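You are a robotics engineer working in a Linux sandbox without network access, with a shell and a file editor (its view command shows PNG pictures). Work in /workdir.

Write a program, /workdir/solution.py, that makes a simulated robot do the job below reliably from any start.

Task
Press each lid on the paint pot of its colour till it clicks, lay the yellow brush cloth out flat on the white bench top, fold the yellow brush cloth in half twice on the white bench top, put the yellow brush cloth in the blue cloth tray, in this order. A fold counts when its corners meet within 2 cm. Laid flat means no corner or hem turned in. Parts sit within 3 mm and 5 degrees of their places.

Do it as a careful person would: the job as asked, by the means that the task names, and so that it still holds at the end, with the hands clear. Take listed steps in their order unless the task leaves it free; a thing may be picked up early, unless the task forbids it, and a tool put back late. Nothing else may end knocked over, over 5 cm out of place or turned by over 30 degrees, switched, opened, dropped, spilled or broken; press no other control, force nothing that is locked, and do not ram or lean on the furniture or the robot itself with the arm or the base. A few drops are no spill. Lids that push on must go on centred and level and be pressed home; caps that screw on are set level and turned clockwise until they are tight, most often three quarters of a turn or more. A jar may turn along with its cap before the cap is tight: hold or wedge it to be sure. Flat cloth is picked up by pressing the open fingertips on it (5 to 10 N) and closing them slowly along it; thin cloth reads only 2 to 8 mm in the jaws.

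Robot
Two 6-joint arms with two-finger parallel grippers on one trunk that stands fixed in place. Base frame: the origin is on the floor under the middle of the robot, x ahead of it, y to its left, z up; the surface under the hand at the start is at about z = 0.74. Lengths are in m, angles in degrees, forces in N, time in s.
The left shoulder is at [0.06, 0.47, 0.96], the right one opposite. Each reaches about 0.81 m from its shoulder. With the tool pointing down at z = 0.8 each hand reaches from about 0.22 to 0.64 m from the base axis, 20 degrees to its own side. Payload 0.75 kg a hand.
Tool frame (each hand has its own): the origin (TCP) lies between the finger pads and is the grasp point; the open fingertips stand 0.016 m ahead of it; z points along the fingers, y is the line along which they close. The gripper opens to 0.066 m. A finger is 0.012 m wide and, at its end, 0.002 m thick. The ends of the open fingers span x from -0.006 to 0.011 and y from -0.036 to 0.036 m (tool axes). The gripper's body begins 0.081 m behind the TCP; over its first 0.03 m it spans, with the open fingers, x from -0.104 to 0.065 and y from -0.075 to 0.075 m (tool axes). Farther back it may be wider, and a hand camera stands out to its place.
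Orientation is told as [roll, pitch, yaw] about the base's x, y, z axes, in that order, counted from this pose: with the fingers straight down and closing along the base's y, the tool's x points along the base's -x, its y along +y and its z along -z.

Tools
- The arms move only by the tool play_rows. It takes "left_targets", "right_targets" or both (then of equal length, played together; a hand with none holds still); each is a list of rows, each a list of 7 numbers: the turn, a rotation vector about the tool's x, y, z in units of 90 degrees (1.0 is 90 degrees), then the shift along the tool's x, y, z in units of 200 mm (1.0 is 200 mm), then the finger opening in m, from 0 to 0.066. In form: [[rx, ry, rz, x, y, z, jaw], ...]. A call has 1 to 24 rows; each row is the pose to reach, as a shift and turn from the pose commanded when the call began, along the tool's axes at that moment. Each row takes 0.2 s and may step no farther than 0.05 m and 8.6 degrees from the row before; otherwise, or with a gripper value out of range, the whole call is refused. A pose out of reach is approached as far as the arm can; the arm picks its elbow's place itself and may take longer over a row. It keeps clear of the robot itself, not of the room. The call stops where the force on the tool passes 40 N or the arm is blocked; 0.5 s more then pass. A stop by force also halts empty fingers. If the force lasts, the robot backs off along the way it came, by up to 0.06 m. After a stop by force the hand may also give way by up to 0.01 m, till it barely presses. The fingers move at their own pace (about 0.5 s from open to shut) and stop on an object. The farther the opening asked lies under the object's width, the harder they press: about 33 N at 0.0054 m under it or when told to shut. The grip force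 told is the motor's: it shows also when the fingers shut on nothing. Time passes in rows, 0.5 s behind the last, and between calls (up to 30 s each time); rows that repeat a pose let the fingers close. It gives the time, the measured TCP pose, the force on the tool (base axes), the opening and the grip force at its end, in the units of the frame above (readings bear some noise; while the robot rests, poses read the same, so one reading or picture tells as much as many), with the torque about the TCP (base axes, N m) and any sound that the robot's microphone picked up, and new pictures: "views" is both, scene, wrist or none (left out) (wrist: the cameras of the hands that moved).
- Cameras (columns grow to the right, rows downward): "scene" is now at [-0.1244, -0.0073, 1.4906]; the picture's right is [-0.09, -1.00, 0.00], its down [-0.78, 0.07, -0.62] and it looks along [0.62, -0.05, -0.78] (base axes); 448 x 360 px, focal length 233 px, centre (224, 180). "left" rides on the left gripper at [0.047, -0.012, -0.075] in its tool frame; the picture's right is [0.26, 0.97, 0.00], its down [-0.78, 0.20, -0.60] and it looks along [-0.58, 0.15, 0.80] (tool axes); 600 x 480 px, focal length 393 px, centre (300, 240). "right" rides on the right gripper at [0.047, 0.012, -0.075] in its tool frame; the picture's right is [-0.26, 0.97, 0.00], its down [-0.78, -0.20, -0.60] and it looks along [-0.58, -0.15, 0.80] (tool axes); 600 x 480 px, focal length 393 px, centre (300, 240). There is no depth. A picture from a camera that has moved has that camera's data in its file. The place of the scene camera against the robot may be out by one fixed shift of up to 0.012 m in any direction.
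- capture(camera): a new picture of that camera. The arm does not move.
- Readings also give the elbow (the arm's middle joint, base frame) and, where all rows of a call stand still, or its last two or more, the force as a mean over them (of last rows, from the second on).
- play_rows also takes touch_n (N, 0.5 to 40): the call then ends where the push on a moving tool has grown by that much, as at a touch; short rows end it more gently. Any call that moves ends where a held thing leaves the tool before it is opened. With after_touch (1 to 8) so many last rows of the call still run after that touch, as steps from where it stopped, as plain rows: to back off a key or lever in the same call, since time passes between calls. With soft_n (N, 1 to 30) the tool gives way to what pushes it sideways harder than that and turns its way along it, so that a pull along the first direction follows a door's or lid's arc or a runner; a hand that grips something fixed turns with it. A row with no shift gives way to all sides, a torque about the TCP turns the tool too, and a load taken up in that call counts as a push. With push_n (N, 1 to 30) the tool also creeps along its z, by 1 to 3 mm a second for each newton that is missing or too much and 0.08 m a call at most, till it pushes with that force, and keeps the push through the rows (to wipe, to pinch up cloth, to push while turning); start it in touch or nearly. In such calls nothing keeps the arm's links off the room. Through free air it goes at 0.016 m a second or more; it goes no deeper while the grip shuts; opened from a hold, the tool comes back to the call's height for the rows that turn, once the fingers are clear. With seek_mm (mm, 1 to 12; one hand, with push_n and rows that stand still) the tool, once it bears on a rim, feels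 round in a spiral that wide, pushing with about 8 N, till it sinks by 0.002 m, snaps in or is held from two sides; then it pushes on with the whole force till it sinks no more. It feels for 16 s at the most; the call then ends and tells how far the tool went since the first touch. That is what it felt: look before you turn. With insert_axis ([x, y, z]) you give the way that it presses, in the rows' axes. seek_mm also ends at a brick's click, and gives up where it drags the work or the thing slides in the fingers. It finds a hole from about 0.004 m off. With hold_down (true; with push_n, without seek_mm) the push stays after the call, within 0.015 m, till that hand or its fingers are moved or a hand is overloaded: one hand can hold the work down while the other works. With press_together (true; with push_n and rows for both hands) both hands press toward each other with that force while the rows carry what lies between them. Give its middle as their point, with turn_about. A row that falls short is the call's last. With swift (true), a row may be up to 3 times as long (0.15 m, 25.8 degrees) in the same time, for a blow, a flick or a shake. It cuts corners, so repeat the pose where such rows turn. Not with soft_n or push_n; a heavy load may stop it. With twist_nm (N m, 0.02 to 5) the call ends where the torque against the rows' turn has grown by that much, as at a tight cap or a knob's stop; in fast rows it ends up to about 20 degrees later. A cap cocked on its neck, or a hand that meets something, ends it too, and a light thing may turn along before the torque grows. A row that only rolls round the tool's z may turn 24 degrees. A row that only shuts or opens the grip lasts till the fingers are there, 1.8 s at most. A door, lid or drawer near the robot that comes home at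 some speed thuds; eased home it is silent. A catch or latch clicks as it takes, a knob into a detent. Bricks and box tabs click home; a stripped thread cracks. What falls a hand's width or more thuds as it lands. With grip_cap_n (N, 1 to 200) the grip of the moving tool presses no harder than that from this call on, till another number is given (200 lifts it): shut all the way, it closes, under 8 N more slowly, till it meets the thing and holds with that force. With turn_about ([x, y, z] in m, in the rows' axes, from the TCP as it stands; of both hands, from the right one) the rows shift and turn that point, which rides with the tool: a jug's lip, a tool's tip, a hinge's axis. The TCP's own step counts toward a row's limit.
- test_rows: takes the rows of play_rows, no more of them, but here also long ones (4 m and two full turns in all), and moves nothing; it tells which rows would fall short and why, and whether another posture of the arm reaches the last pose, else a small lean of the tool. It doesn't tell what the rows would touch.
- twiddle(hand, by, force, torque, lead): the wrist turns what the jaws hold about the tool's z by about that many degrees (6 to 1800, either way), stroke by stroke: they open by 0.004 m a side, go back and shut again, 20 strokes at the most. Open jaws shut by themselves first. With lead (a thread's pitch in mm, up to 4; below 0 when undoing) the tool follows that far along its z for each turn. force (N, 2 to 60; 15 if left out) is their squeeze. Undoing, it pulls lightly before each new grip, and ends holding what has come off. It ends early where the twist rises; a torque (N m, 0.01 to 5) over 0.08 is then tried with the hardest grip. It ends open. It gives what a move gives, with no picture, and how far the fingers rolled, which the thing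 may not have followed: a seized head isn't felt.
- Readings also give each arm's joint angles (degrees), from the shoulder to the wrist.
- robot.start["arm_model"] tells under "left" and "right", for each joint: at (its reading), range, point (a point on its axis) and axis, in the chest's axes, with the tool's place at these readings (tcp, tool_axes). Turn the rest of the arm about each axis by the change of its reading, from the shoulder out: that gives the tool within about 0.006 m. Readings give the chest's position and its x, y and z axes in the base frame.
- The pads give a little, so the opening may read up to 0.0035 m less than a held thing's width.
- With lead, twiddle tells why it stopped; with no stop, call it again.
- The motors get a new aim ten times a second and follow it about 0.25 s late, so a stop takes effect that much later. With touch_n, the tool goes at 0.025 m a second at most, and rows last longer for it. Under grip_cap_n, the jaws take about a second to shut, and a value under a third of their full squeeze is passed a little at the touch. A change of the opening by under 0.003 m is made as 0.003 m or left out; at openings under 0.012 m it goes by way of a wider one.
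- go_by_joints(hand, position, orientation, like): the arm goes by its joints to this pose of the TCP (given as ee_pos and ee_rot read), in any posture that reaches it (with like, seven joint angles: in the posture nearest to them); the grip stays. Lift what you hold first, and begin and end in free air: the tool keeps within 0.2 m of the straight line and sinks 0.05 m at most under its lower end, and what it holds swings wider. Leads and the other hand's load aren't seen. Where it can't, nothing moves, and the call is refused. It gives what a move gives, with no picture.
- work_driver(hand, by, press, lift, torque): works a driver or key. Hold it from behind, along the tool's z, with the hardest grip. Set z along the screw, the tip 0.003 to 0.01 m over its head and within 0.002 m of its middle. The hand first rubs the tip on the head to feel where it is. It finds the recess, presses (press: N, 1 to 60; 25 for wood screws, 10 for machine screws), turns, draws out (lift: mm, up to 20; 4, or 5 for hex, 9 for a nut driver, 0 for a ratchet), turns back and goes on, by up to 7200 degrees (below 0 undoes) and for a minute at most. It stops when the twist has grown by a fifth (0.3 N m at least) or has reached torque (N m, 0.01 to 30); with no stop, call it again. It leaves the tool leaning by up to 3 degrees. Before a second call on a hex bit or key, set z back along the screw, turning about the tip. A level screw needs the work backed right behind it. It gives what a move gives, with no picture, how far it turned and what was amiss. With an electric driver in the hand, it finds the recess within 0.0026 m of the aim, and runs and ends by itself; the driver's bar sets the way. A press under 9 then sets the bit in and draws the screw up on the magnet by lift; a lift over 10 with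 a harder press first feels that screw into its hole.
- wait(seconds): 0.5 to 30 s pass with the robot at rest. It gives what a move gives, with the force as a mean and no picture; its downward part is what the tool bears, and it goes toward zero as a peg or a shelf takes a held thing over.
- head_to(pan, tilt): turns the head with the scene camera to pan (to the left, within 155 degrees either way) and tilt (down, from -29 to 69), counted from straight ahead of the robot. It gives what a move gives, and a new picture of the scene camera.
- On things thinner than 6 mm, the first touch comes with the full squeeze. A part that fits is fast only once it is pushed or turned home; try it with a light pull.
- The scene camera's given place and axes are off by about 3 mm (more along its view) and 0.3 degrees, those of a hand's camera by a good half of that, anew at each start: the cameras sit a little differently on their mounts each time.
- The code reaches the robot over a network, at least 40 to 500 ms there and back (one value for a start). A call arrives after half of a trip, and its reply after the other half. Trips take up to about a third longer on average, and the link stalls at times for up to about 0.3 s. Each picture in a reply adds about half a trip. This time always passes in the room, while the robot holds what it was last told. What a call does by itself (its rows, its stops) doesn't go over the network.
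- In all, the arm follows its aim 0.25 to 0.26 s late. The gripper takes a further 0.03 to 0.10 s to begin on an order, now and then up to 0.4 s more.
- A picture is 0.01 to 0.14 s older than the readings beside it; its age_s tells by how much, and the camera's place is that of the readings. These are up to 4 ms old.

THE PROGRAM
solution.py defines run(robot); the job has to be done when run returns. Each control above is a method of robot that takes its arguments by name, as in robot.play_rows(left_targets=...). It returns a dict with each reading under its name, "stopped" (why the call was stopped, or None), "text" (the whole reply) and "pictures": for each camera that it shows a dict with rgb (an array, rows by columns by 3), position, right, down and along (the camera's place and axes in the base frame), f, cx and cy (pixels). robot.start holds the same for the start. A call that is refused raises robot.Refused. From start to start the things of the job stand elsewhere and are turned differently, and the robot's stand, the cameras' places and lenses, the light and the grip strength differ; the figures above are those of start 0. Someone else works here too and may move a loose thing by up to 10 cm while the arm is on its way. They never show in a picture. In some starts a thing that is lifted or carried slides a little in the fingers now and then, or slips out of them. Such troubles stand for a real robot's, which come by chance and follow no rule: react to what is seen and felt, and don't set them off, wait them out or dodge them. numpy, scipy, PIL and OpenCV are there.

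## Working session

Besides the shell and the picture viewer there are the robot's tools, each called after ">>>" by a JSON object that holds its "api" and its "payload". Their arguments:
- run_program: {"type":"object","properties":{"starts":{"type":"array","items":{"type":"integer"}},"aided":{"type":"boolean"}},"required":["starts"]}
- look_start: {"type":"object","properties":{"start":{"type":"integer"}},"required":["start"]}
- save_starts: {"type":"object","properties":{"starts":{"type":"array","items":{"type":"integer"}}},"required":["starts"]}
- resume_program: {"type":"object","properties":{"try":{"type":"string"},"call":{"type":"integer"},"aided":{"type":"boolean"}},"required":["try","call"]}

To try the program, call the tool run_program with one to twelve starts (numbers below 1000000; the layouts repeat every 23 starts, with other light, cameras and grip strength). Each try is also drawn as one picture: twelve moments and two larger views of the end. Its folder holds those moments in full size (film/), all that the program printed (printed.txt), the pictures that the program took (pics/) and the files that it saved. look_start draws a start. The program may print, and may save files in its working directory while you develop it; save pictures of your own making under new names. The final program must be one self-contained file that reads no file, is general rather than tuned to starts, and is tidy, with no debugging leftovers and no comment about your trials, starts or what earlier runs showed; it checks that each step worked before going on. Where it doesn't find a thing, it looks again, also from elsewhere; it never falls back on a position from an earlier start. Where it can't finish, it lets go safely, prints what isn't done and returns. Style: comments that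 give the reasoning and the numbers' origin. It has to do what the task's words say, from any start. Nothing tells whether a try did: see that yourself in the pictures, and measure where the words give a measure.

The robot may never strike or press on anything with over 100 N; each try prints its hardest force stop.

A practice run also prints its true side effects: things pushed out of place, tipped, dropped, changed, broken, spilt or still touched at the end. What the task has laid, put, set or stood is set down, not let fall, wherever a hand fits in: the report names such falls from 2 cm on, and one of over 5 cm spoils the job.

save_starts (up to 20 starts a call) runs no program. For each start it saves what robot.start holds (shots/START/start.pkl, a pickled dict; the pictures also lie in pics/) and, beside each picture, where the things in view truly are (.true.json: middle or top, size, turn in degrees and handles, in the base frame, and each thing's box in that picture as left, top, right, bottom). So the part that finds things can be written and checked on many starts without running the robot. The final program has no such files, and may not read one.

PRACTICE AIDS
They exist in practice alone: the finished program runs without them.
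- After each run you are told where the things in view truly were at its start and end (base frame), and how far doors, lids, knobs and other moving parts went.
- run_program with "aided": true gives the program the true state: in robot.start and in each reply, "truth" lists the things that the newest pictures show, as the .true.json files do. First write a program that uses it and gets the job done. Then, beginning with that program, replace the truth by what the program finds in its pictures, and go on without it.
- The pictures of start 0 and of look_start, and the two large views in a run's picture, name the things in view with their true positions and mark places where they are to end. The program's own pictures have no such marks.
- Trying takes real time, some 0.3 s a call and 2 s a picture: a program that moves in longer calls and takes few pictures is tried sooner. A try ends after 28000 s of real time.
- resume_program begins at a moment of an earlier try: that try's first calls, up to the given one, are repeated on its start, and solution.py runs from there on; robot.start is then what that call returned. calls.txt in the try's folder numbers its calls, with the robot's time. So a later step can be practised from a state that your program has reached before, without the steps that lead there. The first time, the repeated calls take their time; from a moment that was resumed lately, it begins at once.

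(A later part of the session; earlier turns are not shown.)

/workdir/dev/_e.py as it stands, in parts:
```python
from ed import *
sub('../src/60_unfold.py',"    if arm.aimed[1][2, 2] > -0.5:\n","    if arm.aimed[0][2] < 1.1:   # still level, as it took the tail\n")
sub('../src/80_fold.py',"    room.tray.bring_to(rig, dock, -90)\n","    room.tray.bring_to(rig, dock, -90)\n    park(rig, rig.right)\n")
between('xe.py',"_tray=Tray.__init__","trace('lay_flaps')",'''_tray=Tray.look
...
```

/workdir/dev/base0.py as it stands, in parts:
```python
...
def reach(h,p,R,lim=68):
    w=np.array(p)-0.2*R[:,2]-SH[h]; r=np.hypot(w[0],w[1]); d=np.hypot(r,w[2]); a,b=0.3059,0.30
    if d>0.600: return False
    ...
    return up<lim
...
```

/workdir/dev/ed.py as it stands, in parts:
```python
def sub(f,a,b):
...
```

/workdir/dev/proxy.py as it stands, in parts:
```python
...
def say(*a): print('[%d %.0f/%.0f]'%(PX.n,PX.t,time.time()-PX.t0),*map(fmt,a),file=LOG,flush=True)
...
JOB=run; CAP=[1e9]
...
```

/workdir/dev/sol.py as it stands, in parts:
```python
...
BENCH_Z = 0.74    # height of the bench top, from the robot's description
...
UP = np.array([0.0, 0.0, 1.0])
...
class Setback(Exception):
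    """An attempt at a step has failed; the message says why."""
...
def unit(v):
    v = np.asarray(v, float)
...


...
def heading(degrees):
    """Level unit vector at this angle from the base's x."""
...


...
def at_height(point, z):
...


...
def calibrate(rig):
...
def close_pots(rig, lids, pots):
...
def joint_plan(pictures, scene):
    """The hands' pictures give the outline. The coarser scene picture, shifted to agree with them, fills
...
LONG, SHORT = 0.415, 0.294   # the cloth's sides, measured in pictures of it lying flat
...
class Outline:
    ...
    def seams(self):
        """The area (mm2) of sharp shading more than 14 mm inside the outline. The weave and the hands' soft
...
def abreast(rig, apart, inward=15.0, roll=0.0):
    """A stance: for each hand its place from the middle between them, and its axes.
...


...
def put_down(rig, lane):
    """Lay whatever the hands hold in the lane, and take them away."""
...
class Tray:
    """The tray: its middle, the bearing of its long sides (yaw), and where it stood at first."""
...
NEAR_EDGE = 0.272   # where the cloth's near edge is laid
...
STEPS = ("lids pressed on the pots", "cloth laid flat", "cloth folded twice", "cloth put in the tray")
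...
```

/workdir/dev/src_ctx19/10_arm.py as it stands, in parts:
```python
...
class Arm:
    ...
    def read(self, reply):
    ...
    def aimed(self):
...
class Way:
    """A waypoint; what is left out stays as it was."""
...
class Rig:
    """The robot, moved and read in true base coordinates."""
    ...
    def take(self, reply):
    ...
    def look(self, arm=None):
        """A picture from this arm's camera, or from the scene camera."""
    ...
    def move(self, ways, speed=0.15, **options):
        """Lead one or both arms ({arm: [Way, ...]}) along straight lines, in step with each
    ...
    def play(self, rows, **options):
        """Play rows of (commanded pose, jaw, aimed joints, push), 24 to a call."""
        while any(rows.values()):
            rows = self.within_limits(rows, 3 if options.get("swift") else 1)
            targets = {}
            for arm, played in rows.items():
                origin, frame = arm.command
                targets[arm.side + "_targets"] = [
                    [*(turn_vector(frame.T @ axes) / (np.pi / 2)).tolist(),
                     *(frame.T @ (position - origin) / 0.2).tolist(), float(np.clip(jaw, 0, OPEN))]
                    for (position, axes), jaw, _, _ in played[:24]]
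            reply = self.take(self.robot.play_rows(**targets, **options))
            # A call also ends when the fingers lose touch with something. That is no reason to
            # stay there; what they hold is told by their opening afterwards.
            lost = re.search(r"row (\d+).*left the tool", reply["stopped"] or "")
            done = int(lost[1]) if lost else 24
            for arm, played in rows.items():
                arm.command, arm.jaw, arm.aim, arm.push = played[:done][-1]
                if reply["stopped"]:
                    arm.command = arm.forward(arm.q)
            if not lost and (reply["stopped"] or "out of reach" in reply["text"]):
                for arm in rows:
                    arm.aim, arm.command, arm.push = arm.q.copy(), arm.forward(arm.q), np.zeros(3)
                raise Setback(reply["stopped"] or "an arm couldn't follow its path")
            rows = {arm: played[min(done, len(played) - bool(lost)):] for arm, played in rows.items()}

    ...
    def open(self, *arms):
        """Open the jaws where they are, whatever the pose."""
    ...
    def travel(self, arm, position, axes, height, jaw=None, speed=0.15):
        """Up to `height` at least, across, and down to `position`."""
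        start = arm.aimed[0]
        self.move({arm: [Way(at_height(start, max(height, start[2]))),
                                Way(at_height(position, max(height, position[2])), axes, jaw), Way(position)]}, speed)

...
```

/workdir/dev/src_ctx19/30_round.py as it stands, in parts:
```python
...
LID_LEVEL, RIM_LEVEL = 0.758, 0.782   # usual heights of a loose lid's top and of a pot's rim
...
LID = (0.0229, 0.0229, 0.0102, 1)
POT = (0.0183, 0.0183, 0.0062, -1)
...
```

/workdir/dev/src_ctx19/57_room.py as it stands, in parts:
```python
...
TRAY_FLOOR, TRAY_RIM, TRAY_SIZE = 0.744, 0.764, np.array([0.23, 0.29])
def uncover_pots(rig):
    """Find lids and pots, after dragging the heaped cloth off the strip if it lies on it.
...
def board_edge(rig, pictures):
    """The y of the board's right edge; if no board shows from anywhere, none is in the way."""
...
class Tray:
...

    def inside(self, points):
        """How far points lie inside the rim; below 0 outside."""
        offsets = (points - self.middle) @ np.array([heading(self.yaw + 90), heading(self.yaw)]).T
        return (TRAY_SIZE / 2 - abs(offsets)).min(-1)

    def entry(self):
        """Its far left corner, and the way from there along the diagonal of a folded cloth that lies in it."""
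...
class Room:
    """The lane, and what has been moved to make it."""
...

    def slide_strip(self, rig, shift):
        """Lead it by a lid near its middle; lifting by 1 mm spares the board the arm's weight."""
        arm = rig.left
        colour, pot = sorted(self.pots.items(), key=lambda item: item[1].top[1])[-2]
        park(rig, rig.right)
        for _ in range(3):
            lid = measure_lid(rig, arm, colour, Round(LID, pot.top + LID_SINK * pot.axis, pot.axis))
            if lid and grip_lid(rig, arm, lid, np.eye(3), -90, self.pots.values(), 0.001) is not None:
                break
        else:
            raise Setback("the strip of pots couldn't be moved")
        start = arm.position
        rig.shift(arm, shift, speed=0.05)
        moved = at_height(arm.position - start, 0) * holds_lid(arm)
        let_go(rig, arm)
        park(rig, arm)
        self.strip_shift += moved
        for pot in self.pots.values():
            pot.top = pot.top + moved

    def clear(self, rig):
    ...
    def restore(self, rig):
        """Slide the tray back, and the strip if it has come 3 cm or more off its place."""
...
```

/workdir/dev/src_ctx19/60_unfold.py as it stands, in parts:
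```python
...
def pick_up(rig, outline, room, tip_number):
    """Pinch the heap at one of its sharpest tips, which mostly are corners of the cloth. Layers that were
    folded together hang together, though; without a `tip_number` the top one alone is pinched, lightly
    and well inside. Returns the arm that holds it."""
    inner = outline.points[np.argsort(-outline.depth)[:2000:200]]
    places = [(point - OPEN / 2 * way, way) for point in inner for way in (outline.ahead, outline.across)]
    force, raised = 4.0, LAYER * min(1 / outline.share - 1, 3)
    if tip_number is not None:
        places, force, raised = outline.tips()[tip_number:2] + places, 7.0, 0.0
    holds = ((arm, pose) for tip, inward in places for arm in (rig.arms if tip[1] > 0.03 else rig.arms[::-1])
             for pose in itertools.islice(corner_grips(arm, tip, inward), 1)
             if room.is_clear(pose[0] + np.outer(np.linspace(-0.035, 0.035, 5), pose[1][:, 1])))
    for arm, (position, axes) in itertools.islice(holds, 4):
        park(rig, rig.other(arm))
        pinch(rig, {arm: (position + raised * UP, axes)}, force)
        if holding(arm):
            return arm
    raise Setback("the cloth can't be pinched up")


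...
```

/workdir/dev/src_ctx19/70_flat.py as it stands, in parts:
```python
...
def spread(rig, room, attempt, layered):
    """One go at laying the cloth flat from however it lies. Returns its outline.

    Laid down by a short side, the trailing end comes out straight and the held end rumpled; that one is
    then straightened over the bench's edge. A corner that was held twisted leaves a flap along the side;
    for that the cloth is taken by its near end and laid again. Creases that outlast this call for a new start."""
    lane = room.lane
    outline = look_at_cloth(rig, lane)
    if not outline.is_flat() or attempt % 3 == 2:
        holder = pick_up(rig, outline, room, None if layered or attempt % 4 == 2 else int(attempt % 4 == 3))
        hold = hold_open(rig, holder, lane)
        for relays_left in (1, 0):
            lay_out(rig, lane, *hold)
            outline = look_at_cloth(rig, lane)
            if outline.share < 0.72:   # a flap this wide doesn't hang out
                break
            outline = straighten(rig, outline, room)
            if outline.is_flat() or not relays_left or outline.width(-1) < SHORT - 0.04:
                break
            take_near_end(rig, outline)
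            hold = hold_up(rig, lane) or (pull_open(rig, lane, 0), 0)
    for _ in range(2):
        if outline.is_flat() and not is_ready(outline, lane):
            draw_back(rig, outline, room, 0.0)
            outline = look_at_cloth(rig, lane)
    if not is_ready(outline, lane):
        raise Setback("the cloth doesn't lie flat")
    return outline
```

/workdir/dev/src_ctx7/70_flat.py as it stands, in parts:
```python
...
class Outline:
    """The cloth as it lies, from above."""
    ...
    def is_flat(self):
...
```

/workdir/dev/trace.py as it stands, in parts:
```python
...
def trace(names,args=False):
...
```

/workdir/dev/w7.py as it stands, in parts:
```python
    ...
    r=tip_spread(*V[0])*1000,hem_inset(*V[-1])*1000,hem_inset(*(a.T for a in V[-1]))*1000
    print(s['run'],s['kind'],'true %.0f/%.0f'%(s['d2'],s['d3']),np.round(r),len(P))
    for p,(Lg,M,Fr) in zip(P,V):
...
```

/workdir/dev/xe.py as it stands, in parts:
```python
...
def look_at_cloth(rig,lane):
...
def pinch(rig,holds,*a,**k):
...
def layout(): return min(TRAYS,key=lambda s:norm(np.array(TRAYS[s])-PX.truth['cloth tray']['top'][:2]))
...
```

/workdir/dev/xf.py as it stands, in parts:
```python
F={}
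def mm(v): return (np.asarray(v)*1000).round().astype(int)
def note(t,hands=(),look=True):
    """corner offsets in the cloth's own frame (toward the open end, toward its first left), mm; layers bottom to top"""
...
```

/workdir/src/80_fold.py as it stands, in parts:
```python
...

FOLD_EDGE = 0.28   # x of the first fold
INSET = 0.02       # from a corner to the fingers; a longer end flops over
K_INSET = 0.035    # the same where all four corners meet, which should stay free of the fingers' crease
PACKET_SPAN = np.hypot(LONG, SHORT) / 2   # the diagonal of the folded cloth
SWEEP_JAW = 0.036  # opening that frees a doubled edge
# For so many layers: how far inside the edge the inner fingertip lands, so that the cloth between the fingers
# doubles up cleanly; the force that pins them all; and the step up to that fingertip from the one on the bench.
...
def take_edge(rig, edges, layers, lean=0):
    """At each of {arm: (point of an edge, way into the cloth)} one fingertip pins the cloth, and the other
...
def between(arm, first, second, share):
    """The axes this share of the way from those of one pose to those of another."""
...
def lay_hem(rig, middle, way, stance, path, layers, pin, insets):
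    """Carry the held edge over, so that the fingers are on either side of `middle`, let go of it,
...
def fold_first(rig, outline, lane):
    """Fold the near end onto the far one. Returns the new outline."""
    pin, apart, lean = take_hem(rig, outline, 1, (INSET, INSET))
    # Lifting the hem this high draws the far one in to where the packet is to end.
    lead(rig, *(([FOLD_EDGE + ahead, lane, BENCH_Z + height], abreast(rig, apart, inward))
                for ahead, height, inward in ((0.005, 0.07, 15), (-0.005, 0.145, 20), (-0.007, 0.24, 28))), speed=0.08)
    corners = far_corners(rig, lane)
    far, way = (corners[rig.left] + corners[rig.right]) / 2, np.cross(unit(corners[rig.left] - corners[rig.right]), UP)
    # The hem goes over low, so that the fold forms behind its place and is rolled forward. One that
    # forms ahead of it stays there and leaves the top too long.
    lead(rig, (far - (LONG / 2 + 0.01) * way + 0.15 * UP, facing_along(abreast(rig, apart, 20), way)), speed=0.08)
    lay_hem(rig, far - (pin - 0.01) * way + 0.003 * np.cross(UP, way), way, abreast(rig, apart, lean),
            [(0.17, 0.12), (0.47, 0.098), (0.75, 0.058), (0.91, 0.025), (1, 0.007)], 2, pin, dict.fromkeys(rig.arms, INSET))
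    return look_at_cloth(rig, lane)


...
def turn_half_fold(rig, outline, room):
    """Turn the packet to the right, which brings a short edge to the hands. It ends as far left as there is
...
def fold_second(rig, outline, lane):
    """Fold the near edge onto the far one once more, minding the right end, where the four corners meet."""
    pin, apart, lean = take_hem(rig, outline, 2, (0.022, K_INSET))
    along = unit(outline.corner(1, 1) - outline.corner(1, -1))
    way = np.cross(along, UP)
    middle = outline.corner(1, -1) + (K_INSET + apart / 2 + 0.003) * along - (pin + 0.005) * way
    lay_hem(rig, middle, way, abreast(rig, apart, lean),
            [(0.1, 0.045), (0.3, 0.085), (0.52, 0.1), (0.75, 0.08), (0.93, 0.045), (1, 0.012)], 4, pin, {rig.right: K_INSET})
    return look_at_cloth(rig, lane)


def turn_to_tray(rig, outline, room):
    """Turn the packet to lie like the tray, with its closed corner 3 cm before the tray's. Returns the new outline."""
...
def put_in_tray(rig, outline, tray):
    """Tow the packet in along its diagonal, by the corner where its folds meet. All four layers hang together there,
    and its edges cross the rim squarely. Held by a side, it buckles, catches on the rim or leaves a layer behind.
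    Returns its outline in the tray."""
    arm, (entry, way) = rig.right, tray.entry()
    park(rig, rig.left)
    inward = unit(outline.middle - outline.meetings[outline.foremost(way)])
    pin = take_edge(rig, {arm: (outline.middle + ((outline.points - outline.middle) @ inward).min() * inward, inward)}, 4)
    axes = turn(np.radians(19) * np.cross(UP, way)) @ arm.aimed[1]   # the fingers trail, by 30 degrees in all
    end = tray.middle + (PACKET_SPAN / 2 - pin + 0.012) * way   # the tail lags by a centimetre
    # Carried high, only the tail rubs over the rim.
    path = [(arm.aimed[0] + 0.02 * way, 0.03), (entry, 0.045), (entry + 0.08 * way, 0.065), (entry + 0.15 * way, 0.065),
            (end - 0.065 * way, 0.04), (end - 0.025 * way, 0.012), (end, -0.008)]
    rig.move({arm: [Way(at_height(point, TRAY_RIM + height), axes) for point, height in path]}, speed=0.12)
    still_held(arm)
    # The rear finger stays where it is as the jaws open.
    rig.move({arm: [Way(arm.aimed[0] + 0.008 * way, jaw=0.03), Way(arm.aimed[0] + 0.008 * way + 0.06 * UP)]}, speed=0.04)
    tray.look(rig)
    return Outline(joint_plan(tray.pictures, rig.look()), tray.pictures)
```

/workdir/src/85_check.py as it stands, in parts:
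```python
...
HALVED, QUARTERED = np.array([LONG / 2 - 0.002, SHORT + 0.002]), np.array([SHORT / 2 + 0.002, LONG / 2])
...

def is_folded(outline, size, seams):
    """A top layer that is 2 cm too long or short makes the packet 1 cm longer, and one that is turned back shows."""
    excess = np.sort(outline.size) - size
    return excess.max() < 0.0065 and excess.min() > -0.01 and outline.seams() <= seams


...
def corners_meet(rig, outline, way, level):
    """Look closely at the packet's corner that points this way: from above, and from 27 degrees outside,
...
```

```bash
cd /workdir && cat > src/90_run.py <<'E'


# ---------------------------------------------------------------- the job

CLOSED, FLAT, FOLDED, STOWED = STEPS = ("lids pressed on the pots", "cloth laid flat",
                                        "cloth folded twice with its corners together", "cloth put in the tray")
PATIENCE, TIME_LIMIT = 3300, 4200   # s; one go at the cloth takes about 450
TROUBLES = (Setback, ValueError, IndexError)   # the last two where a picture shows nothing to measure


def fold_and_stow(rig, room, outline, done):
    """From the flat cloth on. When time runs short, a poor fold is put away all the same, but not counted as done."""
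    def insist(fine):
        if not fine and rig.reply["t"] < PATIENCE:
            raise Setback("the corners of a fold don't meet")
        return fine

    tray = room.tray
    outline = fold_first(rig, outline, room.lane)
    insist(is_folded(outline, HALVED, 80))
    outline = fold_second(rig, turn_half_fold(rig, outline, room), room.lane)
    insist(is_folded(outline, QUARTERED, 400) and corners_meet(rig, outline, heading(-50), BENCH_Z))
    put_in_tray(rig, turn_to_tray(rig, outline, room), tray)
    outline = tray.find_cloth(rig)
    if tray.inside(outline.points).min() < -0.004:
        raise Setback("the cloth hangs over the tray's rim")
    done.add(STOWED)
    # In the tray it is measured less exactly, from one side and past the rim.
    if insist(is_folded(outline, QUARTERED, 400, 0.007) and corners_meet(rig, outline, -tray.entry()[1], TRAY_FLOOR)):
        done.add(FOLDED)


def do_cloth(rig, room, done):
    """Whatever goes wrong with the cloth, the remedy is to spread it out afresh."""
    for attempt in itertools.count():
        layered = FLAT in done
        done &= {CLOSED}
        try:
            room.clear(rig)
            outline = spread(rig, room, attempt, layered)
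            done.add(FLAT)
            return fold_and_stow(rig, room, outline, done)
        except TROUBLES as trouble:
            if rig.reply["t"] > TIME_LIMIT or attempt == 20:
                raise
            print(f"Spreading the cloth afresh: {trouble}.")
            put_down(rig, room.lane)


def run(robot):
    rig, room, done = Rig(robot), None, set()
    try:
        calibrate(rig)
        lids, pots, pictures = uncover_pots(rig)
        close_pots(rig, lids, pots)
        done.add(CLOSED)
        room = Room(pots, board_edge(rig, pictures))
        do_cloth(rig, room, done)
    except TROUBLES as trouble:
        print(f"Giving up: {trouble}.")
    put_down(rig, room.lane if room else 0.0)
    missing = [step for step in STEPS if step not in done]
    if room:
        try:
            room.restore(rig)
        except TROUBLES:
            missing.append("strip and tray slid back to their places")
        put_down(rig, room.lane)
    print(f"Not done: {'; '.join(missing)}." if missing else "All done.")
E
python3 - <<'E'
import sys; sys.path.insert(0,'dev')
from ed import *
f='src/85_check.py'
sub(f,"def is_folded(outline, size, seams):","def is_folded(outline, size, seams, slack=0.0):")
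sub(f,"excess.max() < 0.0065 and excess.min() > -0.01 and","excess.max() < 0.0065 + slack and excess.min() > -0.01 - slack and")
f='src/80_fold.py'
sub(f,'''    tray.look(rig)
    return Outline(joint_plan(tray.pictures, rig.look()), tray.pictures)''','')
sub(f,'''leaves a layer behind.
    Returns its outline in the tray."""''','''leaves a layer behind."""''')
s=open(f).read().rstrip('\n')+'\n'; open(f,'w').write(s)
f='src/57_room.py'
sub(f,'''    def inside(self, points):''','''    def find_cloth(self, rig):
        self.look(rig)
        return Outline(joint_plan(self.pictures, rig.look()), self.pictures)

    def inside(self, points):''')
sub(f,'''    def slide_strip(self, rig, shift):''','''    def find_cloth(self, rig):
        """If it doesn't show in the lane, or reaches into the tray, it is looked for from over the tray."""
        with suppress(Setback):
            outline = look_at_cloth(rig, self.lane)
            if self.tray.inside(outline.points).max() < 0.05:
                return outline
        return self.tray.find_cloth(rig)

    def slide_strip(self, rig, shift):''')
sub('src/70_flat.py','''    lane = room.lane
    outline = look_at_cloth(rig, lane)
    if not outline.is_flat() or attempt''','''    lane, outline = room.lane, room.find_cloth(rig)
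    if not outline.is_flat() or attempt''')
sub('src/60_unfold.py','''        pinch(rig, {arm: (position + raised * UP, axes)}, force)''','''        floor = TRAY_FLOOR if room.tray.inside(position) > 0 else BENCH_Z
        pinch(rig, {arm: (position + (floor - BENCH_Z + raised) * UP, axes)}, force)''')
sub('src/10_arm.py','''            reply = self.take(self.robot.play_rows(**targets, **options))
''','''            try:
                reply = self.take(self.robot.play_rows(**targets, **options))
            except self.robot.Refused as refusal:
                raise Setback(str(refusal)) from refusal
''')
E
./build.sh final; awk 'length>120 {print FILENAME": "FNR": "$0}' src/*.py; cat dev/proxy.py dev/trace.py dev/xe.py dev/xf.py dev/x34.py
```

```text
unused: ['run']
long lines: [316, 883, 2044, 2151, 2172, 2185, 2205, 2214]
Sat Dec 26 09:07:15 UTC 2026
src/10_arm.py: 116:         along = (unit(wrist[..., :2]) * fingers[..., :2]).sum(-1) * np.sin(slope + bend) + fingers[..., 2] * np.cos(slope + bend)
src/30_round.py: 175:             guesses = [Round(shape, LID_GRID.points(cell[::-1], z)) for shape, z in ((LID, LID_LEVEL), (POT, RIM_LEVEL))]
src/80_fold.py: 27:         rig.move({arm: [Way(position + step * UP, axes, opening)] for arm, (position, axes) in holds.items()}, speed=0.06)
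src/80_fold.py: 134:             [(0.17, 0.12), (0.47, 0.098), (0.75, 0.058), (0.91, 0.025), (1, 0.007)], 2, pin, dict.fromkeys(rig.arms, INSET))
src/80_fold.py: 155:         goal = np.array([NEAR_EDGE - 0.005 + reach[0], min(room.left - 0.012 + 0.008 * share, 0.095) - reach[1], BENCH_Z])
src/80_fold.py: 168:             [(0.1, 0.045), (0.3, 0.085), (0.52, 0.1), (0.75, 0.08), (0.93, 0.045), (1, 0.012)], 4, pin, {rig.right: K_INSET})
src/80_fold.py: 188:     pin = take_edge(rig, {arm: (outline.middle + ((outline.points - outline.middle) @ inward).min() * inward, inward)}, 4)
src/80_fold.py: 197:     rig.move({arm: [Way(arm.aimed[0] + 0.008 * way, jaw=0.03), Way(arm.aimed[0] + 0.008 * way + 0.06 * UP)]}, speed=0.04)


# ==== development only
import pickle, time, builtins, traceback, os
class Proxy:
    def __init__(s,robot):
        s._r=robot; s.start=robot.start; s.Refused=robot.Refused; s.log=[('start',{},dict(robot.start))]; s.truth={}; s.t0=time.time(); s.n=0; s.states={}
        s._note(robot.start)
    def _note(s,r):
        s.t=r.get('t',getattr(s,'t',0))
        for t in r.get('truth') or []: s.truth[t['name']]=t
    def __getattr__(s,name):
        def call(**kw):
            s.n+=1
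            if time.time()-s.t0>CAP[0]: raise TimeUp()
            if RIG: s.states[s.n-1]={a.side:(a.aim,a.command,a.jaw,a.push) for a in RIG[0].arms}
            try: r=getattr(s._r,name)(**kw)
            except s.Refused: s.log.append((name,kw,{})); raise
            s._note(r); d=dict(r)
            if d.get('pictures'): d['pictures']={c:{k:v for k,v in p.items() if k!='rgb'} for c,p in d['pictures'].items()}
            s.log.append((name,kw,d))
            if 'left_ee_pos' in r:
                extra=[x for x in r['text'].split('\n') if not x.startswith(('left','right','t:','chest','head pan','stops so far'))]
                if extra: say('   >>',' | '.join(extra)[:200])
            return r
        return call
LOG=open('log.txt','w'); PX=None; PICS=[]; NOTES=[]
def fmt(a):
    if isinstance(a,np.ndarray): return np.array2string(a,precision=4,suppress_small=True,max_line_width=200).replace('\n','')
    if isinstance(a,(float,np.floating)): return '%.4g'%a
    if isinstance(a,(list,tuple)): return '['+', '.join(fmt(x) for x in a)+']'
    return str(a)
def say(*a): print('[%d %.0f/%.0f]'%(PX.n,PX.t,time.time()-PX.t0),*map(fmt,a),file=LOG,flush=True)
_look=Rig.look
def _look2(s,arm=None):
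    p=_look(s,arm); p.n=PX.n; p.truth={t['name']:t for t in PX.log[-1][2].get('truth') or []}; p.tag=getattr(PX,'__dict__').get('tag','')
    d={k:v for k,v in p.__dict__.items() if k in('focal','centre','told','position','axes','joints','width','tip','tool','n','truth','tag')}
    d['png']=cv2.imencode('.jpg',p.rgb,[1,96,cv2.IMWRITE_JPEG_SAMPLING_FACTOR,cv2.IMWRITE_JPEG_SAMPLING_FACTOR_444])[1]; d['side']=arm.side if arm else 'scene'; PICS.append(d); return p
Rig.look=_look2
def tag(t): PX.tag=t; say('##',t)
def dump():
    if RIG: PX.states[PX.n]={a.side:(a.aim,a.command,a.jaw,a.push) for a in RIG[0].arms}
    out=PICS
    st={k:v for k,v in PX.start.items() if k!='pictures'}
    pickle.dump(dict(pics=out,calls=PX.log[1:],states=PX.states,n0=PX.__dict__.get('n0',0),start=st,notes=NOTES,arms={a.side:(a.error,a.white,a.fingers) for a in RIG[0].arms} if RIG else None),open('log.pkl','wb'))
RIG=[]
_init=Rig.__init__
def _init2(s,r): _init(s,r); RIG.append(s)
Rig.__init__=_init2
JOB=run; CAP=[1e9]
class TimeUp(BaseException): pass
def run(robot):
    global PX
    PX=Proxy(robot)
    try: main(PX)
    except TimeUp: say('TIME UP'); print('dev time cap')
    except Exception: say(traceback.format_exc()); print(traceback.format_exc().strip().split("\n")[-1][-90:])
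    finally:
        import resource; say('end, MB',resource.getrusage(0).ru_maxrss//1024); dump()

def resumed(robot):
    """Rig for a resumed try; STATES comes from dev/mkstate.py. None when the try begins afresh."""
    if robot.start.get('t',1)==0: return None
    import base64,zlib
    r=robot._r.wait(seconds=.5); S=pickle.loads(zlib.decompress(base64.b85decode(STATES)))
    s=min(S,key=lambda s:abs(s['t']-r['t'])+1000*norm(np.array(s['pos'])-np.r_[r['left_ee_pos'],r['right_ee_pos']]))
    robot.start=s['start']; robot.n=s['n']+1; robot.n0=s['n']+1; rig=Rig(robot); rig.take(r); robot._note(r)
    for a in rig.arms:
        a.error,a.white,a.fingers=s['arms'][a.side]
        if s['state']: a.aim,a.command,a.jaw,a.push=s['state'][a.side]
        else: a.aim=a.q.copy(); rig.swing(a,a.position,a.axes)
    say('resumed',s['run'],s['n']); return rig
def short(r):
    if isinstance(r,Round): return '<%s top %s tilt %.0f s%.2f>'%('lid' if r.shape is LID else 'pot',fmt(r.top),r.tilt,r.score)
    if isinstance(r,dict): return '{'+' '.join('%s:%s'%(getattr(k,'side',k),short(v)) for k,v in r.items())+'}'
    if isinstance(r,(tuple,list)): return '('+' '.join(short(x) for x in r[:8])+')'
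    if isinstance(r,np.ndarray) and r.size>12: return 'arr'
    if isinstance(r,Arm): return r.side
    if isinstance(r,Picture): return 'pic%d'%r.n
    s=fmt(r); return '.' if s.startswith('<') else s
def trace(names,args=False):
    for name in names.split():
        def wrapf(f,name=name):
            def g(*a,**k):
                old=PX.__dict__.get('tag',''); PX.tag=name
                if args: say(name+'<-',short(a[1:]))
                r=f(*a,**k); PX.tag=old; say(name,'->',short(r)); return r
            return g
        globals()[name]=wrapf(globals()[name])
def truth_line(*names):
    try:
        RIG[0].look(); say('TRUTH',*[(n,PX.truth[n]['centre'],PX.truth[n].get('tilt')) for n in names if n in PX.truth])
    except Exception as e: say('no truth',e)
def cloth(): return PX.truth['yellow brush cloth']
def own(): return np.array(cloth()['own_corners'])
def dists():
    o=own(); return (1000*np.array([norm(o[i]-o[j]) for i,j in((0,1),(1,2),(2,3),(3,0),(0,2),(1,3))])).round()
def tstate():
    try: return ['open',cloth()['lies_open'],'d',dists(),'top',cloth()['top_z']]
    except KeyError: return []
def peek(t,hands=()):
    old=PX.__dict__.get('tag',''); PX.tag=t
    for a in hands: RIG[0].look(a)
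    RIG[0].look(); PX.tag=old
def trect(t):
    c=np.array(t.get('centre',t.get('top'))); return np.array([c+i*heading(t['yaw'])*t['size'][0]/2+j*heading(t['yaw']+90)*t['size'][1]/2 for i,j in((1,1),(1,-1),(-1,-1),(-1,1))])
_lac=look_at_cloth
def look_at_cloth(rig,lane):
    old=PX.__dict__.get('tag',''); fr=traceback.extract_stack()[-2]; PX.tag=fr.name+':'+PX.__dict__.get('did',''); o=_lac(rig,lane)
    say('OUT',PX.tag,'share %.2f'%o.share,(o.size*1000).round(),'yaw %.0f'%o.yaw,'gaps '+' '.join('%.0f'%(o.gap(*k)*1000) for k in o.meetings),*(['seams',o.seams()] if re.search('fold|turn_to|put_in',fr.name) else []),'FLAT' if o.is_flat() else '',*tstate()); PX.tag=old; PX.did=''; return o
_pinch=pinch
def pinch(rig,holds,*a,**k):
    who=traceback.extract_stack()[-2].name
    _pinch(rig,holds,*a,**k); say('PINCH',who,[round(a.width*1000,1) for a in holds])
_init_s=Setback.__init__
def _sb(s,*a):
    _init_s(s,*a); st=[f.name for f in traceback.extract_stack()[:-1] if f.name not in('g','run','main','<module>','call')]
    say('SETBACK',*a,'<'.join(st[::-1][:5]))
Setback.__init__=_sb
def did(names):
    for name in names.split():
        def wrapf(f,name=name):
            def g(*a,**k):
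                r=f(*a,**k); PX.did=name; return r
            return g
        globals()[name]=wrapf(globals()[name])
did('lay_out draw_back put_down')
_tt=take_tail
def take_tail(rig,holder,*a):
    PX.tag='tail'; r=_tt(rig,holder,*a); PX.tag=''; arm=rig.other(holder)
    try: d=[norm(own()-h.position).min() for h in(holder,)]
    except KeyError: d=''
    PX.tag='taken'; rig.look(arm); PX.tag=''
    say('TAIL',arm.side,a[0],'%.3f'%r,'w %.1f %.1f'%(holder.width*1000,arm.width*1000)); return r
_lay=lay
def lay(rig,stance,start,end,length,*a):
    say('LAY w',[round(a.width*1000,1) for a in stance]); return _lay(rig,stance,start,end,length,*a)
_tray=Tray.look
def _tray2(s,rig):
    old=PX.__dict__.get('tag',''); PX.tag='tray'; r=_tray(s,rig); PX.tag=old; t=PX.truth.get('cloth tray')
    say('TRAY',r,*([s.middle[:2],'yaw %.0f'%s.yaw] if r else []),len(s.pictures),*(['true',t['top'][:2],wrap(t['yaw']-100,180)+10] if t else []),*tstate()); return r
Tray.look=_tray2
_slide=Tray.slide
def _slide2(s,rig,m,yaw):
    say('SLIDE from',s.middle[:2],'%.0f'%s.yaw,'to',m[:2],'%.0f'%yaw); _slide(s,rig,m,yaw)
Tray.slide=_slide2
trace('lay_flaps')
def truth_room(rig):
    rig.look(); st=PX.truth['paint pot strip']
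    pots={c:Round(POT,np.array(st['centre'])+[0,0,.017]+k*.0595*heading(st['yaw'])) for c,k in zip(COLOURS,(-1.5,-.5,.5,1.5))}
    return Room(pots,trect(PX.truth['paint pot board'])[:,1].min())

_go=Rig.go
def _go2(s,arm,*a,**k):
    if traceback.extract_stack()[-2].name=='take_tail' and k.get('jaw')==0.0: PX.tag='lowered'; s.look(arm)
    _go(s,arm,*a,**k)
Rig.go=_go2

def layout(): return min(TRAYS,key=lambda s:norm(np.array(TRAYS[s])-PX.truth['cloth tray']['top'][:2]))
TRAYS={0: [0.457, -0.447], 1: [0.461, -0.383], 2: [0.418, -0.507], 3: [0.431, -0.383], 4: [0.448, -0.339], 5: [0.449, -0.436], 6: [0.447, -0.472], 7: [0.453, -0.508], 8: [0.435, -0.346], 9: [0.421, -0.414], 10: [0.432, -0.369], 11: [0.461, -0.425], 12: [0.441, -0.393], 13: [0.452, -0.467], 14: [0.419, -0.444], 15: [0.428, -0.404], 16: [0.439, -0.505], 17: [0.418, -0.404], 18: [0.451, -0.487], 19: [0.448, -0.418], 20: [0.447, -0.302], 21: [0.454, -0.452], 22: [0.421, -0.439]}

F={}
def mm(v): return (np.asarray(v)*1000).round().astype(int)
def note(t,hands=(),look=True):
    """corner offsets in the cloth's own frame (toward the open end, toward its first left), mm; layers bottom to top"""
    if look: peek(t,hands)
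    o=own()[F['I']]; z=mm(o[:,2]-BENCH_Z); R=turn(np.radians(F['rot'])*UP)
    if F['stage']==1:
        F['err']=max(norm(o[1]-o[0]),norm(o[2]-o[3])); F['flat']=max(norm((o[1]-o[0])[:2]),norm((o[2]-o[3])[:2]))
        say('F1',t,'L',mm((o[1]-o[0])@R)[:2],'R',mm((o[2]-o[3])@R)[:2],'z',z,'max %.0f/%.0f'%(F['flat']*1000,F['err']*1000),'base %.0f'%(norm(o[0]-o[3])*1000),'open',cloth()['lies_open'],'top',cloth()['top_z'])
    else:
        F['err']=norm(o[:,None]-o).max(); F['flat']=norm((o[:,None]-o)[...,:2]).max()
        say('F2',t,*[mm((o[k]-o[0])@R)[:2] for k in(1,2,3)],'z',z,'max %.0f/%.0f'%(F['flat']*1000,F['err']*1000),'at',mm(o[0][:2]),'open',cloth()['lies_open'],'top',cloth()['top_z'])
def begin_folds():
    o=own(); c=o-o.mean(0)
    F['I']=[int(np.argmax(c@[e,s,0])) for e,s in((1,1),(-1,1),(-1,-1),(1,-1))]; F['stage']=1; F['rot']=0   # bottom L, top L, top R, bottom R
_te=take_edge
def take_edge(rig,edges,*a,**k):
    o0=own(); pin=_te(rig,edges,*a,**k); peek('pinched',edges); o=own()[F['I']]
    for arm,(p,w) in edges.items():
        near=norm(o-arm.position)<.1
        say('EDGE',arm.side,'pin %.3f'%pin,'from tip (in,aside,up)',*[mm((c-arm.position)@np.array([w,np.cross(UP,w),UP]).T) for c in o[near]])
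    say('   moved',*[mm(v)[:2] for v in (own()-o0)[F['I']]]); return pin
_fc=far_corners
def far_corners(rig,lane):
    PX.tag='ahead'; c=_fc(rig,lane); rig.look(); PX.tag=''; o=own()[F['I']]
    say('AHEAD',*[mm(v[:2]) for v in c.values()],'true',*[mm(v[:2]) for v in o[[0,3]]]); return c
_ro=roll_out
def roll_out(rig,places,way,layers):
    note('held',places); say('   tips',*[mm(a.position-BENCH_Z*UP) for a in places]); _ro(rig,places,way,layers)
def follow(name,rot=None,stage=None):
    f=globals()[name]
    def g(rig,outline,*a):
        if name=='fold_first': begin_folds()
        if stage: F['stage']=stage
        PX.did=name; o=f(rig,outline,*a)
        if rot is not None: F['rot']=rot+(o.yaw if rot!=0.5 else wrap(o.yaw-40,90)+40)
        note(name,look=False); return o
    globals()[name]=g
follow('fold_first',0); follow('turn_half_fold',-90); follow('fold_second',None,2); follow('turn_to_tray',0.5); follow('put_in_tray',0.5)
trace('')
_pu=pick_up
def pick_up(rig,outline,room,n):
    a=_pu(rig,outline,room,n); say('PICK',n,'share %.2f'%outline.share,'w %.1f'%(a.width*1000)); return a
_hw=hanging_widths
def hanging_widths(rig,lane):
    PX.tag='hanging'; w=_hw(rig,lane); PX.tag=''; o=own(); k=np.argsort(o[:,2])
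    say('HUNG roll',F.get('roll'),'min %.0f med %.0f'%(w.min()*1000,np.median(w)*1000),'bot %.0f'%(norm(o[k[0]]-o[k[1]])*1000),'dx %.0f'%(1000*(o[k[:2]][np.argmax(o[k[:2],1]),0]-o[k[:2]][np.argmin(o[k[:2],1]),0])),'w',[round(a.width*1000,1) for a in rig.arms]); return w
_po=pull_open
def pull_open(rig,lane,roll):
    F['roll']=roll; return _po(rig,lane,roll)
_iron=iron
def iron(rig,places,way,layers):
    note('rolled'); _iron(rig,places,way,layers)
def passes(*a):
    try: check_fold(*a); say('CHECK ok')
    except Setback: pass
def main(robot):
    CAP[0]=2700
    rig=Rig(robot); k=layout(); cycle=0; layered=False
    if k in(0,1,2,5,6,9,11,12,14,15,16,22): quick_calibrate(rig); room=truth_room(rig)
    else:
        calibrate(rig); say('CALIBRATED'); lids,pots,pictures=uncover_pots(rig); say('FOUND',list(lids),list(pots)); close_pots(rig,lids,pots); say('LIDS')
        room=Room(pots,board_edge(rig,pictures)); say('ROOM',room.board,room.strip_end)
    for attempt in range(20):
        try:
            was,layered=layered,False
            room.clear(rig); o=spread(rig,room,attempt,was); layered=True
            cycle+=1; say('VARIANT',k)
            o=fold_first(rig,o,room.lane); passes(o,(LONG/2-.002,SHORT+.002),80)
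            if F['flat']>.03: raise Setback('bad fold 1')
            o=turn_half_fold(rig,o,room)
            o=fold_second(rig,o,room.lane); passes(o,(SHORT/2+.002,LONG/2),400)
            if F['flat']>.06: raise Setback('bad fold 2')
            o=turn_to_tray(rig,o,room); close_up(rig,o,'bench')
            o=put_in_tray(rig,o,room.tray); say('INTRAY',(o.size*1000).round(),'yaw %.0f'%o.yaw,'inside %.3f'%room.tray.inside(o.points).min(),'seams',o.seams()); close_up(rig,o,'tray')
            if k in(3,4,8,20,21): room.restore(rig); note('restored'); put_down(rig,room.lane); say('RESTORED'); return
        except Setback: pass
        except robot.Refused as e: say('REFUSED',e)
        except (KeyError,ValueError,IndexError,TypeError) as e: say('Error',traceback.format_exc()[-600:])
        put_down(rig,room.lane)
```

```bash
cd /workdir && python3 - <<'E'
import sys; sys.path.insert(0,'dev')
from ed import *
sub('src/10_arm.py','''        along = (unit(wrist[..., :2]) * fingers[..., :2]).sum(-1) * np.sin(slope + bend) + fingers[..., 2] * np.cos(slope + bend)
''','''        outward = (unit(wrist[..., :2]) * fingers[..., :2]).sum(-1)
        along = outward * np.sin(slope + bend) + fingers[..., 2] * np.cos(slope + bend)   # of the forearm
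''')
sub('src/10_arm.py','''        self.move({arm: [Way(at_height(start, max(height, start[2]))),
                                Way(''','''        self.move({arm: [Way(at_height(start, max(height, start[2]))),
                         Way(''')
sub('src/30_round.py','''for shape, z in ((LID, LID_LEVEL), (POT, RIM_LEVEL))]''','''
                       for shape, z in ((LID, LID_LEVEL), (POT, RIM_LEVEL))]''')
sub('src/30_round.py','z)) \n','z))\n')
f='src/80_fold.py'
sub(f,'''        rig.move({arm: [Way(position + step * UP, axes, opening)] for arm, (position, axes) in holds.items()}, speed=0.06)''',
'''        rig.move({arm: [Way(place + step * UP, axes, opening)] for arm, (place, axes) in holds.items()}, speed=0.06)''')
sub(f,'''    lay_hem(rig, far - (pin - 0.01) * way + 0.003 * np.cross(UP, way), way, abreast(rig, apart, lean),
            [(0.17, 0.12), (0.47, 0.098), (0.75, 0.058), (0.91, 0.025), (1, 0.007)], 2, pin, dict.fromkeys(rig.arms, INSET))''',
'''    path = [(0.17, 0.12), (0.47, 0.098), (0.75, 0.058), (0.91, 0.025), (1, 0.007)]
    middle = far - (pin - 0.01) * way + 0.003 * np.cross(UP, way)
    lay_hem(rig, middle, way, abreast(rig, apart, lean), path, 2, pin, dict.fromkeys(rig.arms, INSET))''')
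sub(f,'''        goal = np.array([NEAR_EDGE - 0.005 + reach[0], min(room.left - 0.012 + 0.008 * share, 0.095) - reach[1], BENCH_Z])''',
'''        left = min(room.left - 0.012 + 0.008 * share, 0.095)
        goal = np.array([NEAR_EDGE - 0.005 + reach[0], left - reach[1], BENCH_Z])''')
sub(f,'''    lay_hem(rig, middle, way, abreast(rig, apart, lean),
            [(0.1, 0.045), (0.3, 0.085), (0.52, 0.1), (0.75, 0.08), (0.93, 0.045), (1, 0.012)], 4, pin, {rig.right: K_INSET})''',
'''    path = [(0.1, 0.045), (0.3, 0.085), (0.52, 0.1), (0.75, 0.08), (0.93, 0.045), (1, 0.012)]
    lay_hem(rig, middle, way, abreast(rig, apart, lean), path, 4, pin, {rig.right: MEETING_INSET})''')
sub(f,'''    pin = take_edge(rig, {arm: (outline.middle + ((outline.points - outline.middle) @ inward).min() * inward, inward)}, 4)''',
'''    corner = outline.middle + ((outline.points - outline.middle) @ inward).min() * inward
    pin = take_edge(rig, {arm: (corner, inward)}, 4)''')
sub(f,'''    rig.move({arm: [Way(arm.aimed[0] + 0.008 * way, jaw=0.03), Way(arm.aimed[0] + 0.008 * way + 0.06 * UP)]}, speed=0.04)''',
'''    opened = arm.aimed[0] + 0.008 * way
    rig.move({arm: [Way(opened, jaw=0.03), Way(opened + 0.06 * UP)]}, speed=0.04)''')
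s=open(f).read().replace('K_INSET','MEETING_INSET'); open(f,'w').write(s)
between(f,'FOLD_EDGE = 0.28','# For so many layers','''FOLD_EDGE = 0.28        # x of the first fold
INSET = 0.02            # from a corner to the fingers; a longer end flops over
MEETING_INSET = 0.035   # the same where all four corners meet, which should stay free of the fingers' crease
SWEEP_JAW = 0.036       # opening that frees a doubled edge
PACKET_SPAN = np.hypot(LONG, SHORT) / 2   # the diagonal of the folded cloth
''')
E
cat > dev/x38.py <<'E'
# the real job with logging (xe, xf loaded before; their wrappers are made harmless)
def safe(name):
    f=globals()[name]
    def g(*a,**k):
        try: return f(*a,**k)
        except KeyError as e: say('no truth in',name,e)
    globals()[name]=g
safe('note')
def put_in_tray(rig,o,tray):
    _pit(rig,o,tray); F['rot']=0; note('put_in_tray')
_isf=is_folded
def is_folded(o,size,seams,*a):
    r=_isf(o,size,seams,*a); say('CHECK',r,mm(np.sort(o.size)-size),'seams',o.seams(),'yaw %.0f'%o.yaw); return r
_ts,_hi,_cm=tip_spread,hem_inset,corners_meet
def tip_spread(*a): r=_ts(*a); F['v']=F.get('v',[])+[round(r*1000)]; return r
def hem_inset(*a): r=_hi(*a); F['v']=F.get('v',[])+[round(r*1000)]; return r
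_cu=close_up
def close_up(p,c,s): say('VIEW',p.n,'corner',c.round(4).tolist(),'sides',np.round(s,4).tolist()); return _cu(p,c,s)
def corners_meet(rig,o,way,level):
    F['v']=[]; t='tray' if level>BENCH_Z else 'bench'; PX.tag='above'+t; r=_cm(rig,o,way,level); PX.tag=''
    say('MEET',t,r,F['v'],'true %.0f/%.0f'%(F['flat']*1000,F['err']*1000))
    if t=='tray' and r and F.get('force'): F['force']=0; say('FORCED'); return False
    return r
_fc2=Tray.find_cloth
def _fc3(s,rig):
    o=_fc2(s,rig); say('INTRAY',mm(o.size),'share %.2f'%o.share,'inside %.3f'%s.inside(o.points).min()); return o
Tray.find_cloth=_fc3
_pd=put_down
def put_down(rig,lane):
    import sys
    if sys.exc_info()[0] not in(None,Setback): say('Error',traceback.format_exc()[-700:])
    _pd(rig,lane)
_rs=Room.restore
def _rs2(s,rig):
    say('RESTORING'); _rs(s,rig); say('RESTORED')
    if 'I' in F: note('restored')
Room.restore=_rs2
trace('calibrate close_pots board_edge close_pot')
def main(robot):
    CAP[0]=4000
    try: k=layout()
    except KeyError: k=-1
    F['force']=k in(3,13,19); say('VARIANT',k)
    JOB(robot)
E
cat > dev/x38a.py <<'E'
_pit=put_in_tray
E
./build.sh dev/trace.py dev/x38a.py dev/xe.py dev/xf.py dev/x38.py; cat dev/s1.py; python3 - <<'E'
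print([ (s,s%23) for s in range(46,70)])
E
```

```text
unused: ['builtins', 'os', 'resumed', 'tag', 'truth_line', 'truth_room']
long lines: [2361, 2374, 2377, 2383, 2390, 2391, 2392, 2399, 2427, 2429, 2462, 2465, 2466, 2473, 2497, 2506, 2516, 2526, 2529, 2532, 2538, 2556]
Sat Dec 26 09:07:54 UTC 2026
import re,sys,glob
for f in sorted(glob.glob(f'/workdir/runs/{sys.argv[1]}_start*/log.txt'),key=lambda f:int(re.search(r'start(\d+)',f)[1])):
    out=[]; last=''
    for l in open(f).read().split('\n'):
        t=re.match(r'\[\d+ (\d+)/(\d+)\]',l); l=re.sub(r'^\[.*?\] ','',l); l=re.sub(r' open 0.*','',l); l=re.sub(r'\s+',' ',l)
        if l.startswith('PINCH take_edge'): last=l[16:]
        elif l.startswith('VARIANT'): out.append('\n   @%s %s'%(t[1],l[-22:]))
        elif l.startswith('F1 fold_first'): out.append('F1 '+re.search(r'max (\S+)',l)[1])
        elif l.startswith(('F2 fold_second','F2 put_in')): out.append(last+l[l.index(' ',4):].split(' at ')[0].replace('[ ','['))
        elif l.startswith('F2 turn_to') or l.startswith('F2 restored'): out.append(l[3:7]+' '+re.search(r'max (\S+)',l)[1])
        elif l.startswith(('SETBACK','Error','REFUSED')): out.append('!'+l[8:50])
        elif l.startswith(('INTRAY','CORNERS')): out.append(l)
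        elif l.startswith(('end','RESTORED')): out.append('%s %s/%s'%(l[:4],t[1],t[2]))
    print(re.search(r'start(\d+)',f)[1],' | '.join(out))
[(46, 0), (47, 1), (48, 2), (49, 3), (50, 4), (51, 5), (52, 6), (53, 7), (54, 8), (55, 9), (56, 10), (57, 11), (58, 12), (59, 13), (60, 14), (61, 15), (62, 16), (63, 17), (64, 18), (65, 19), (66, 20), (67, 21), (68, 22), (69, 0)]
```

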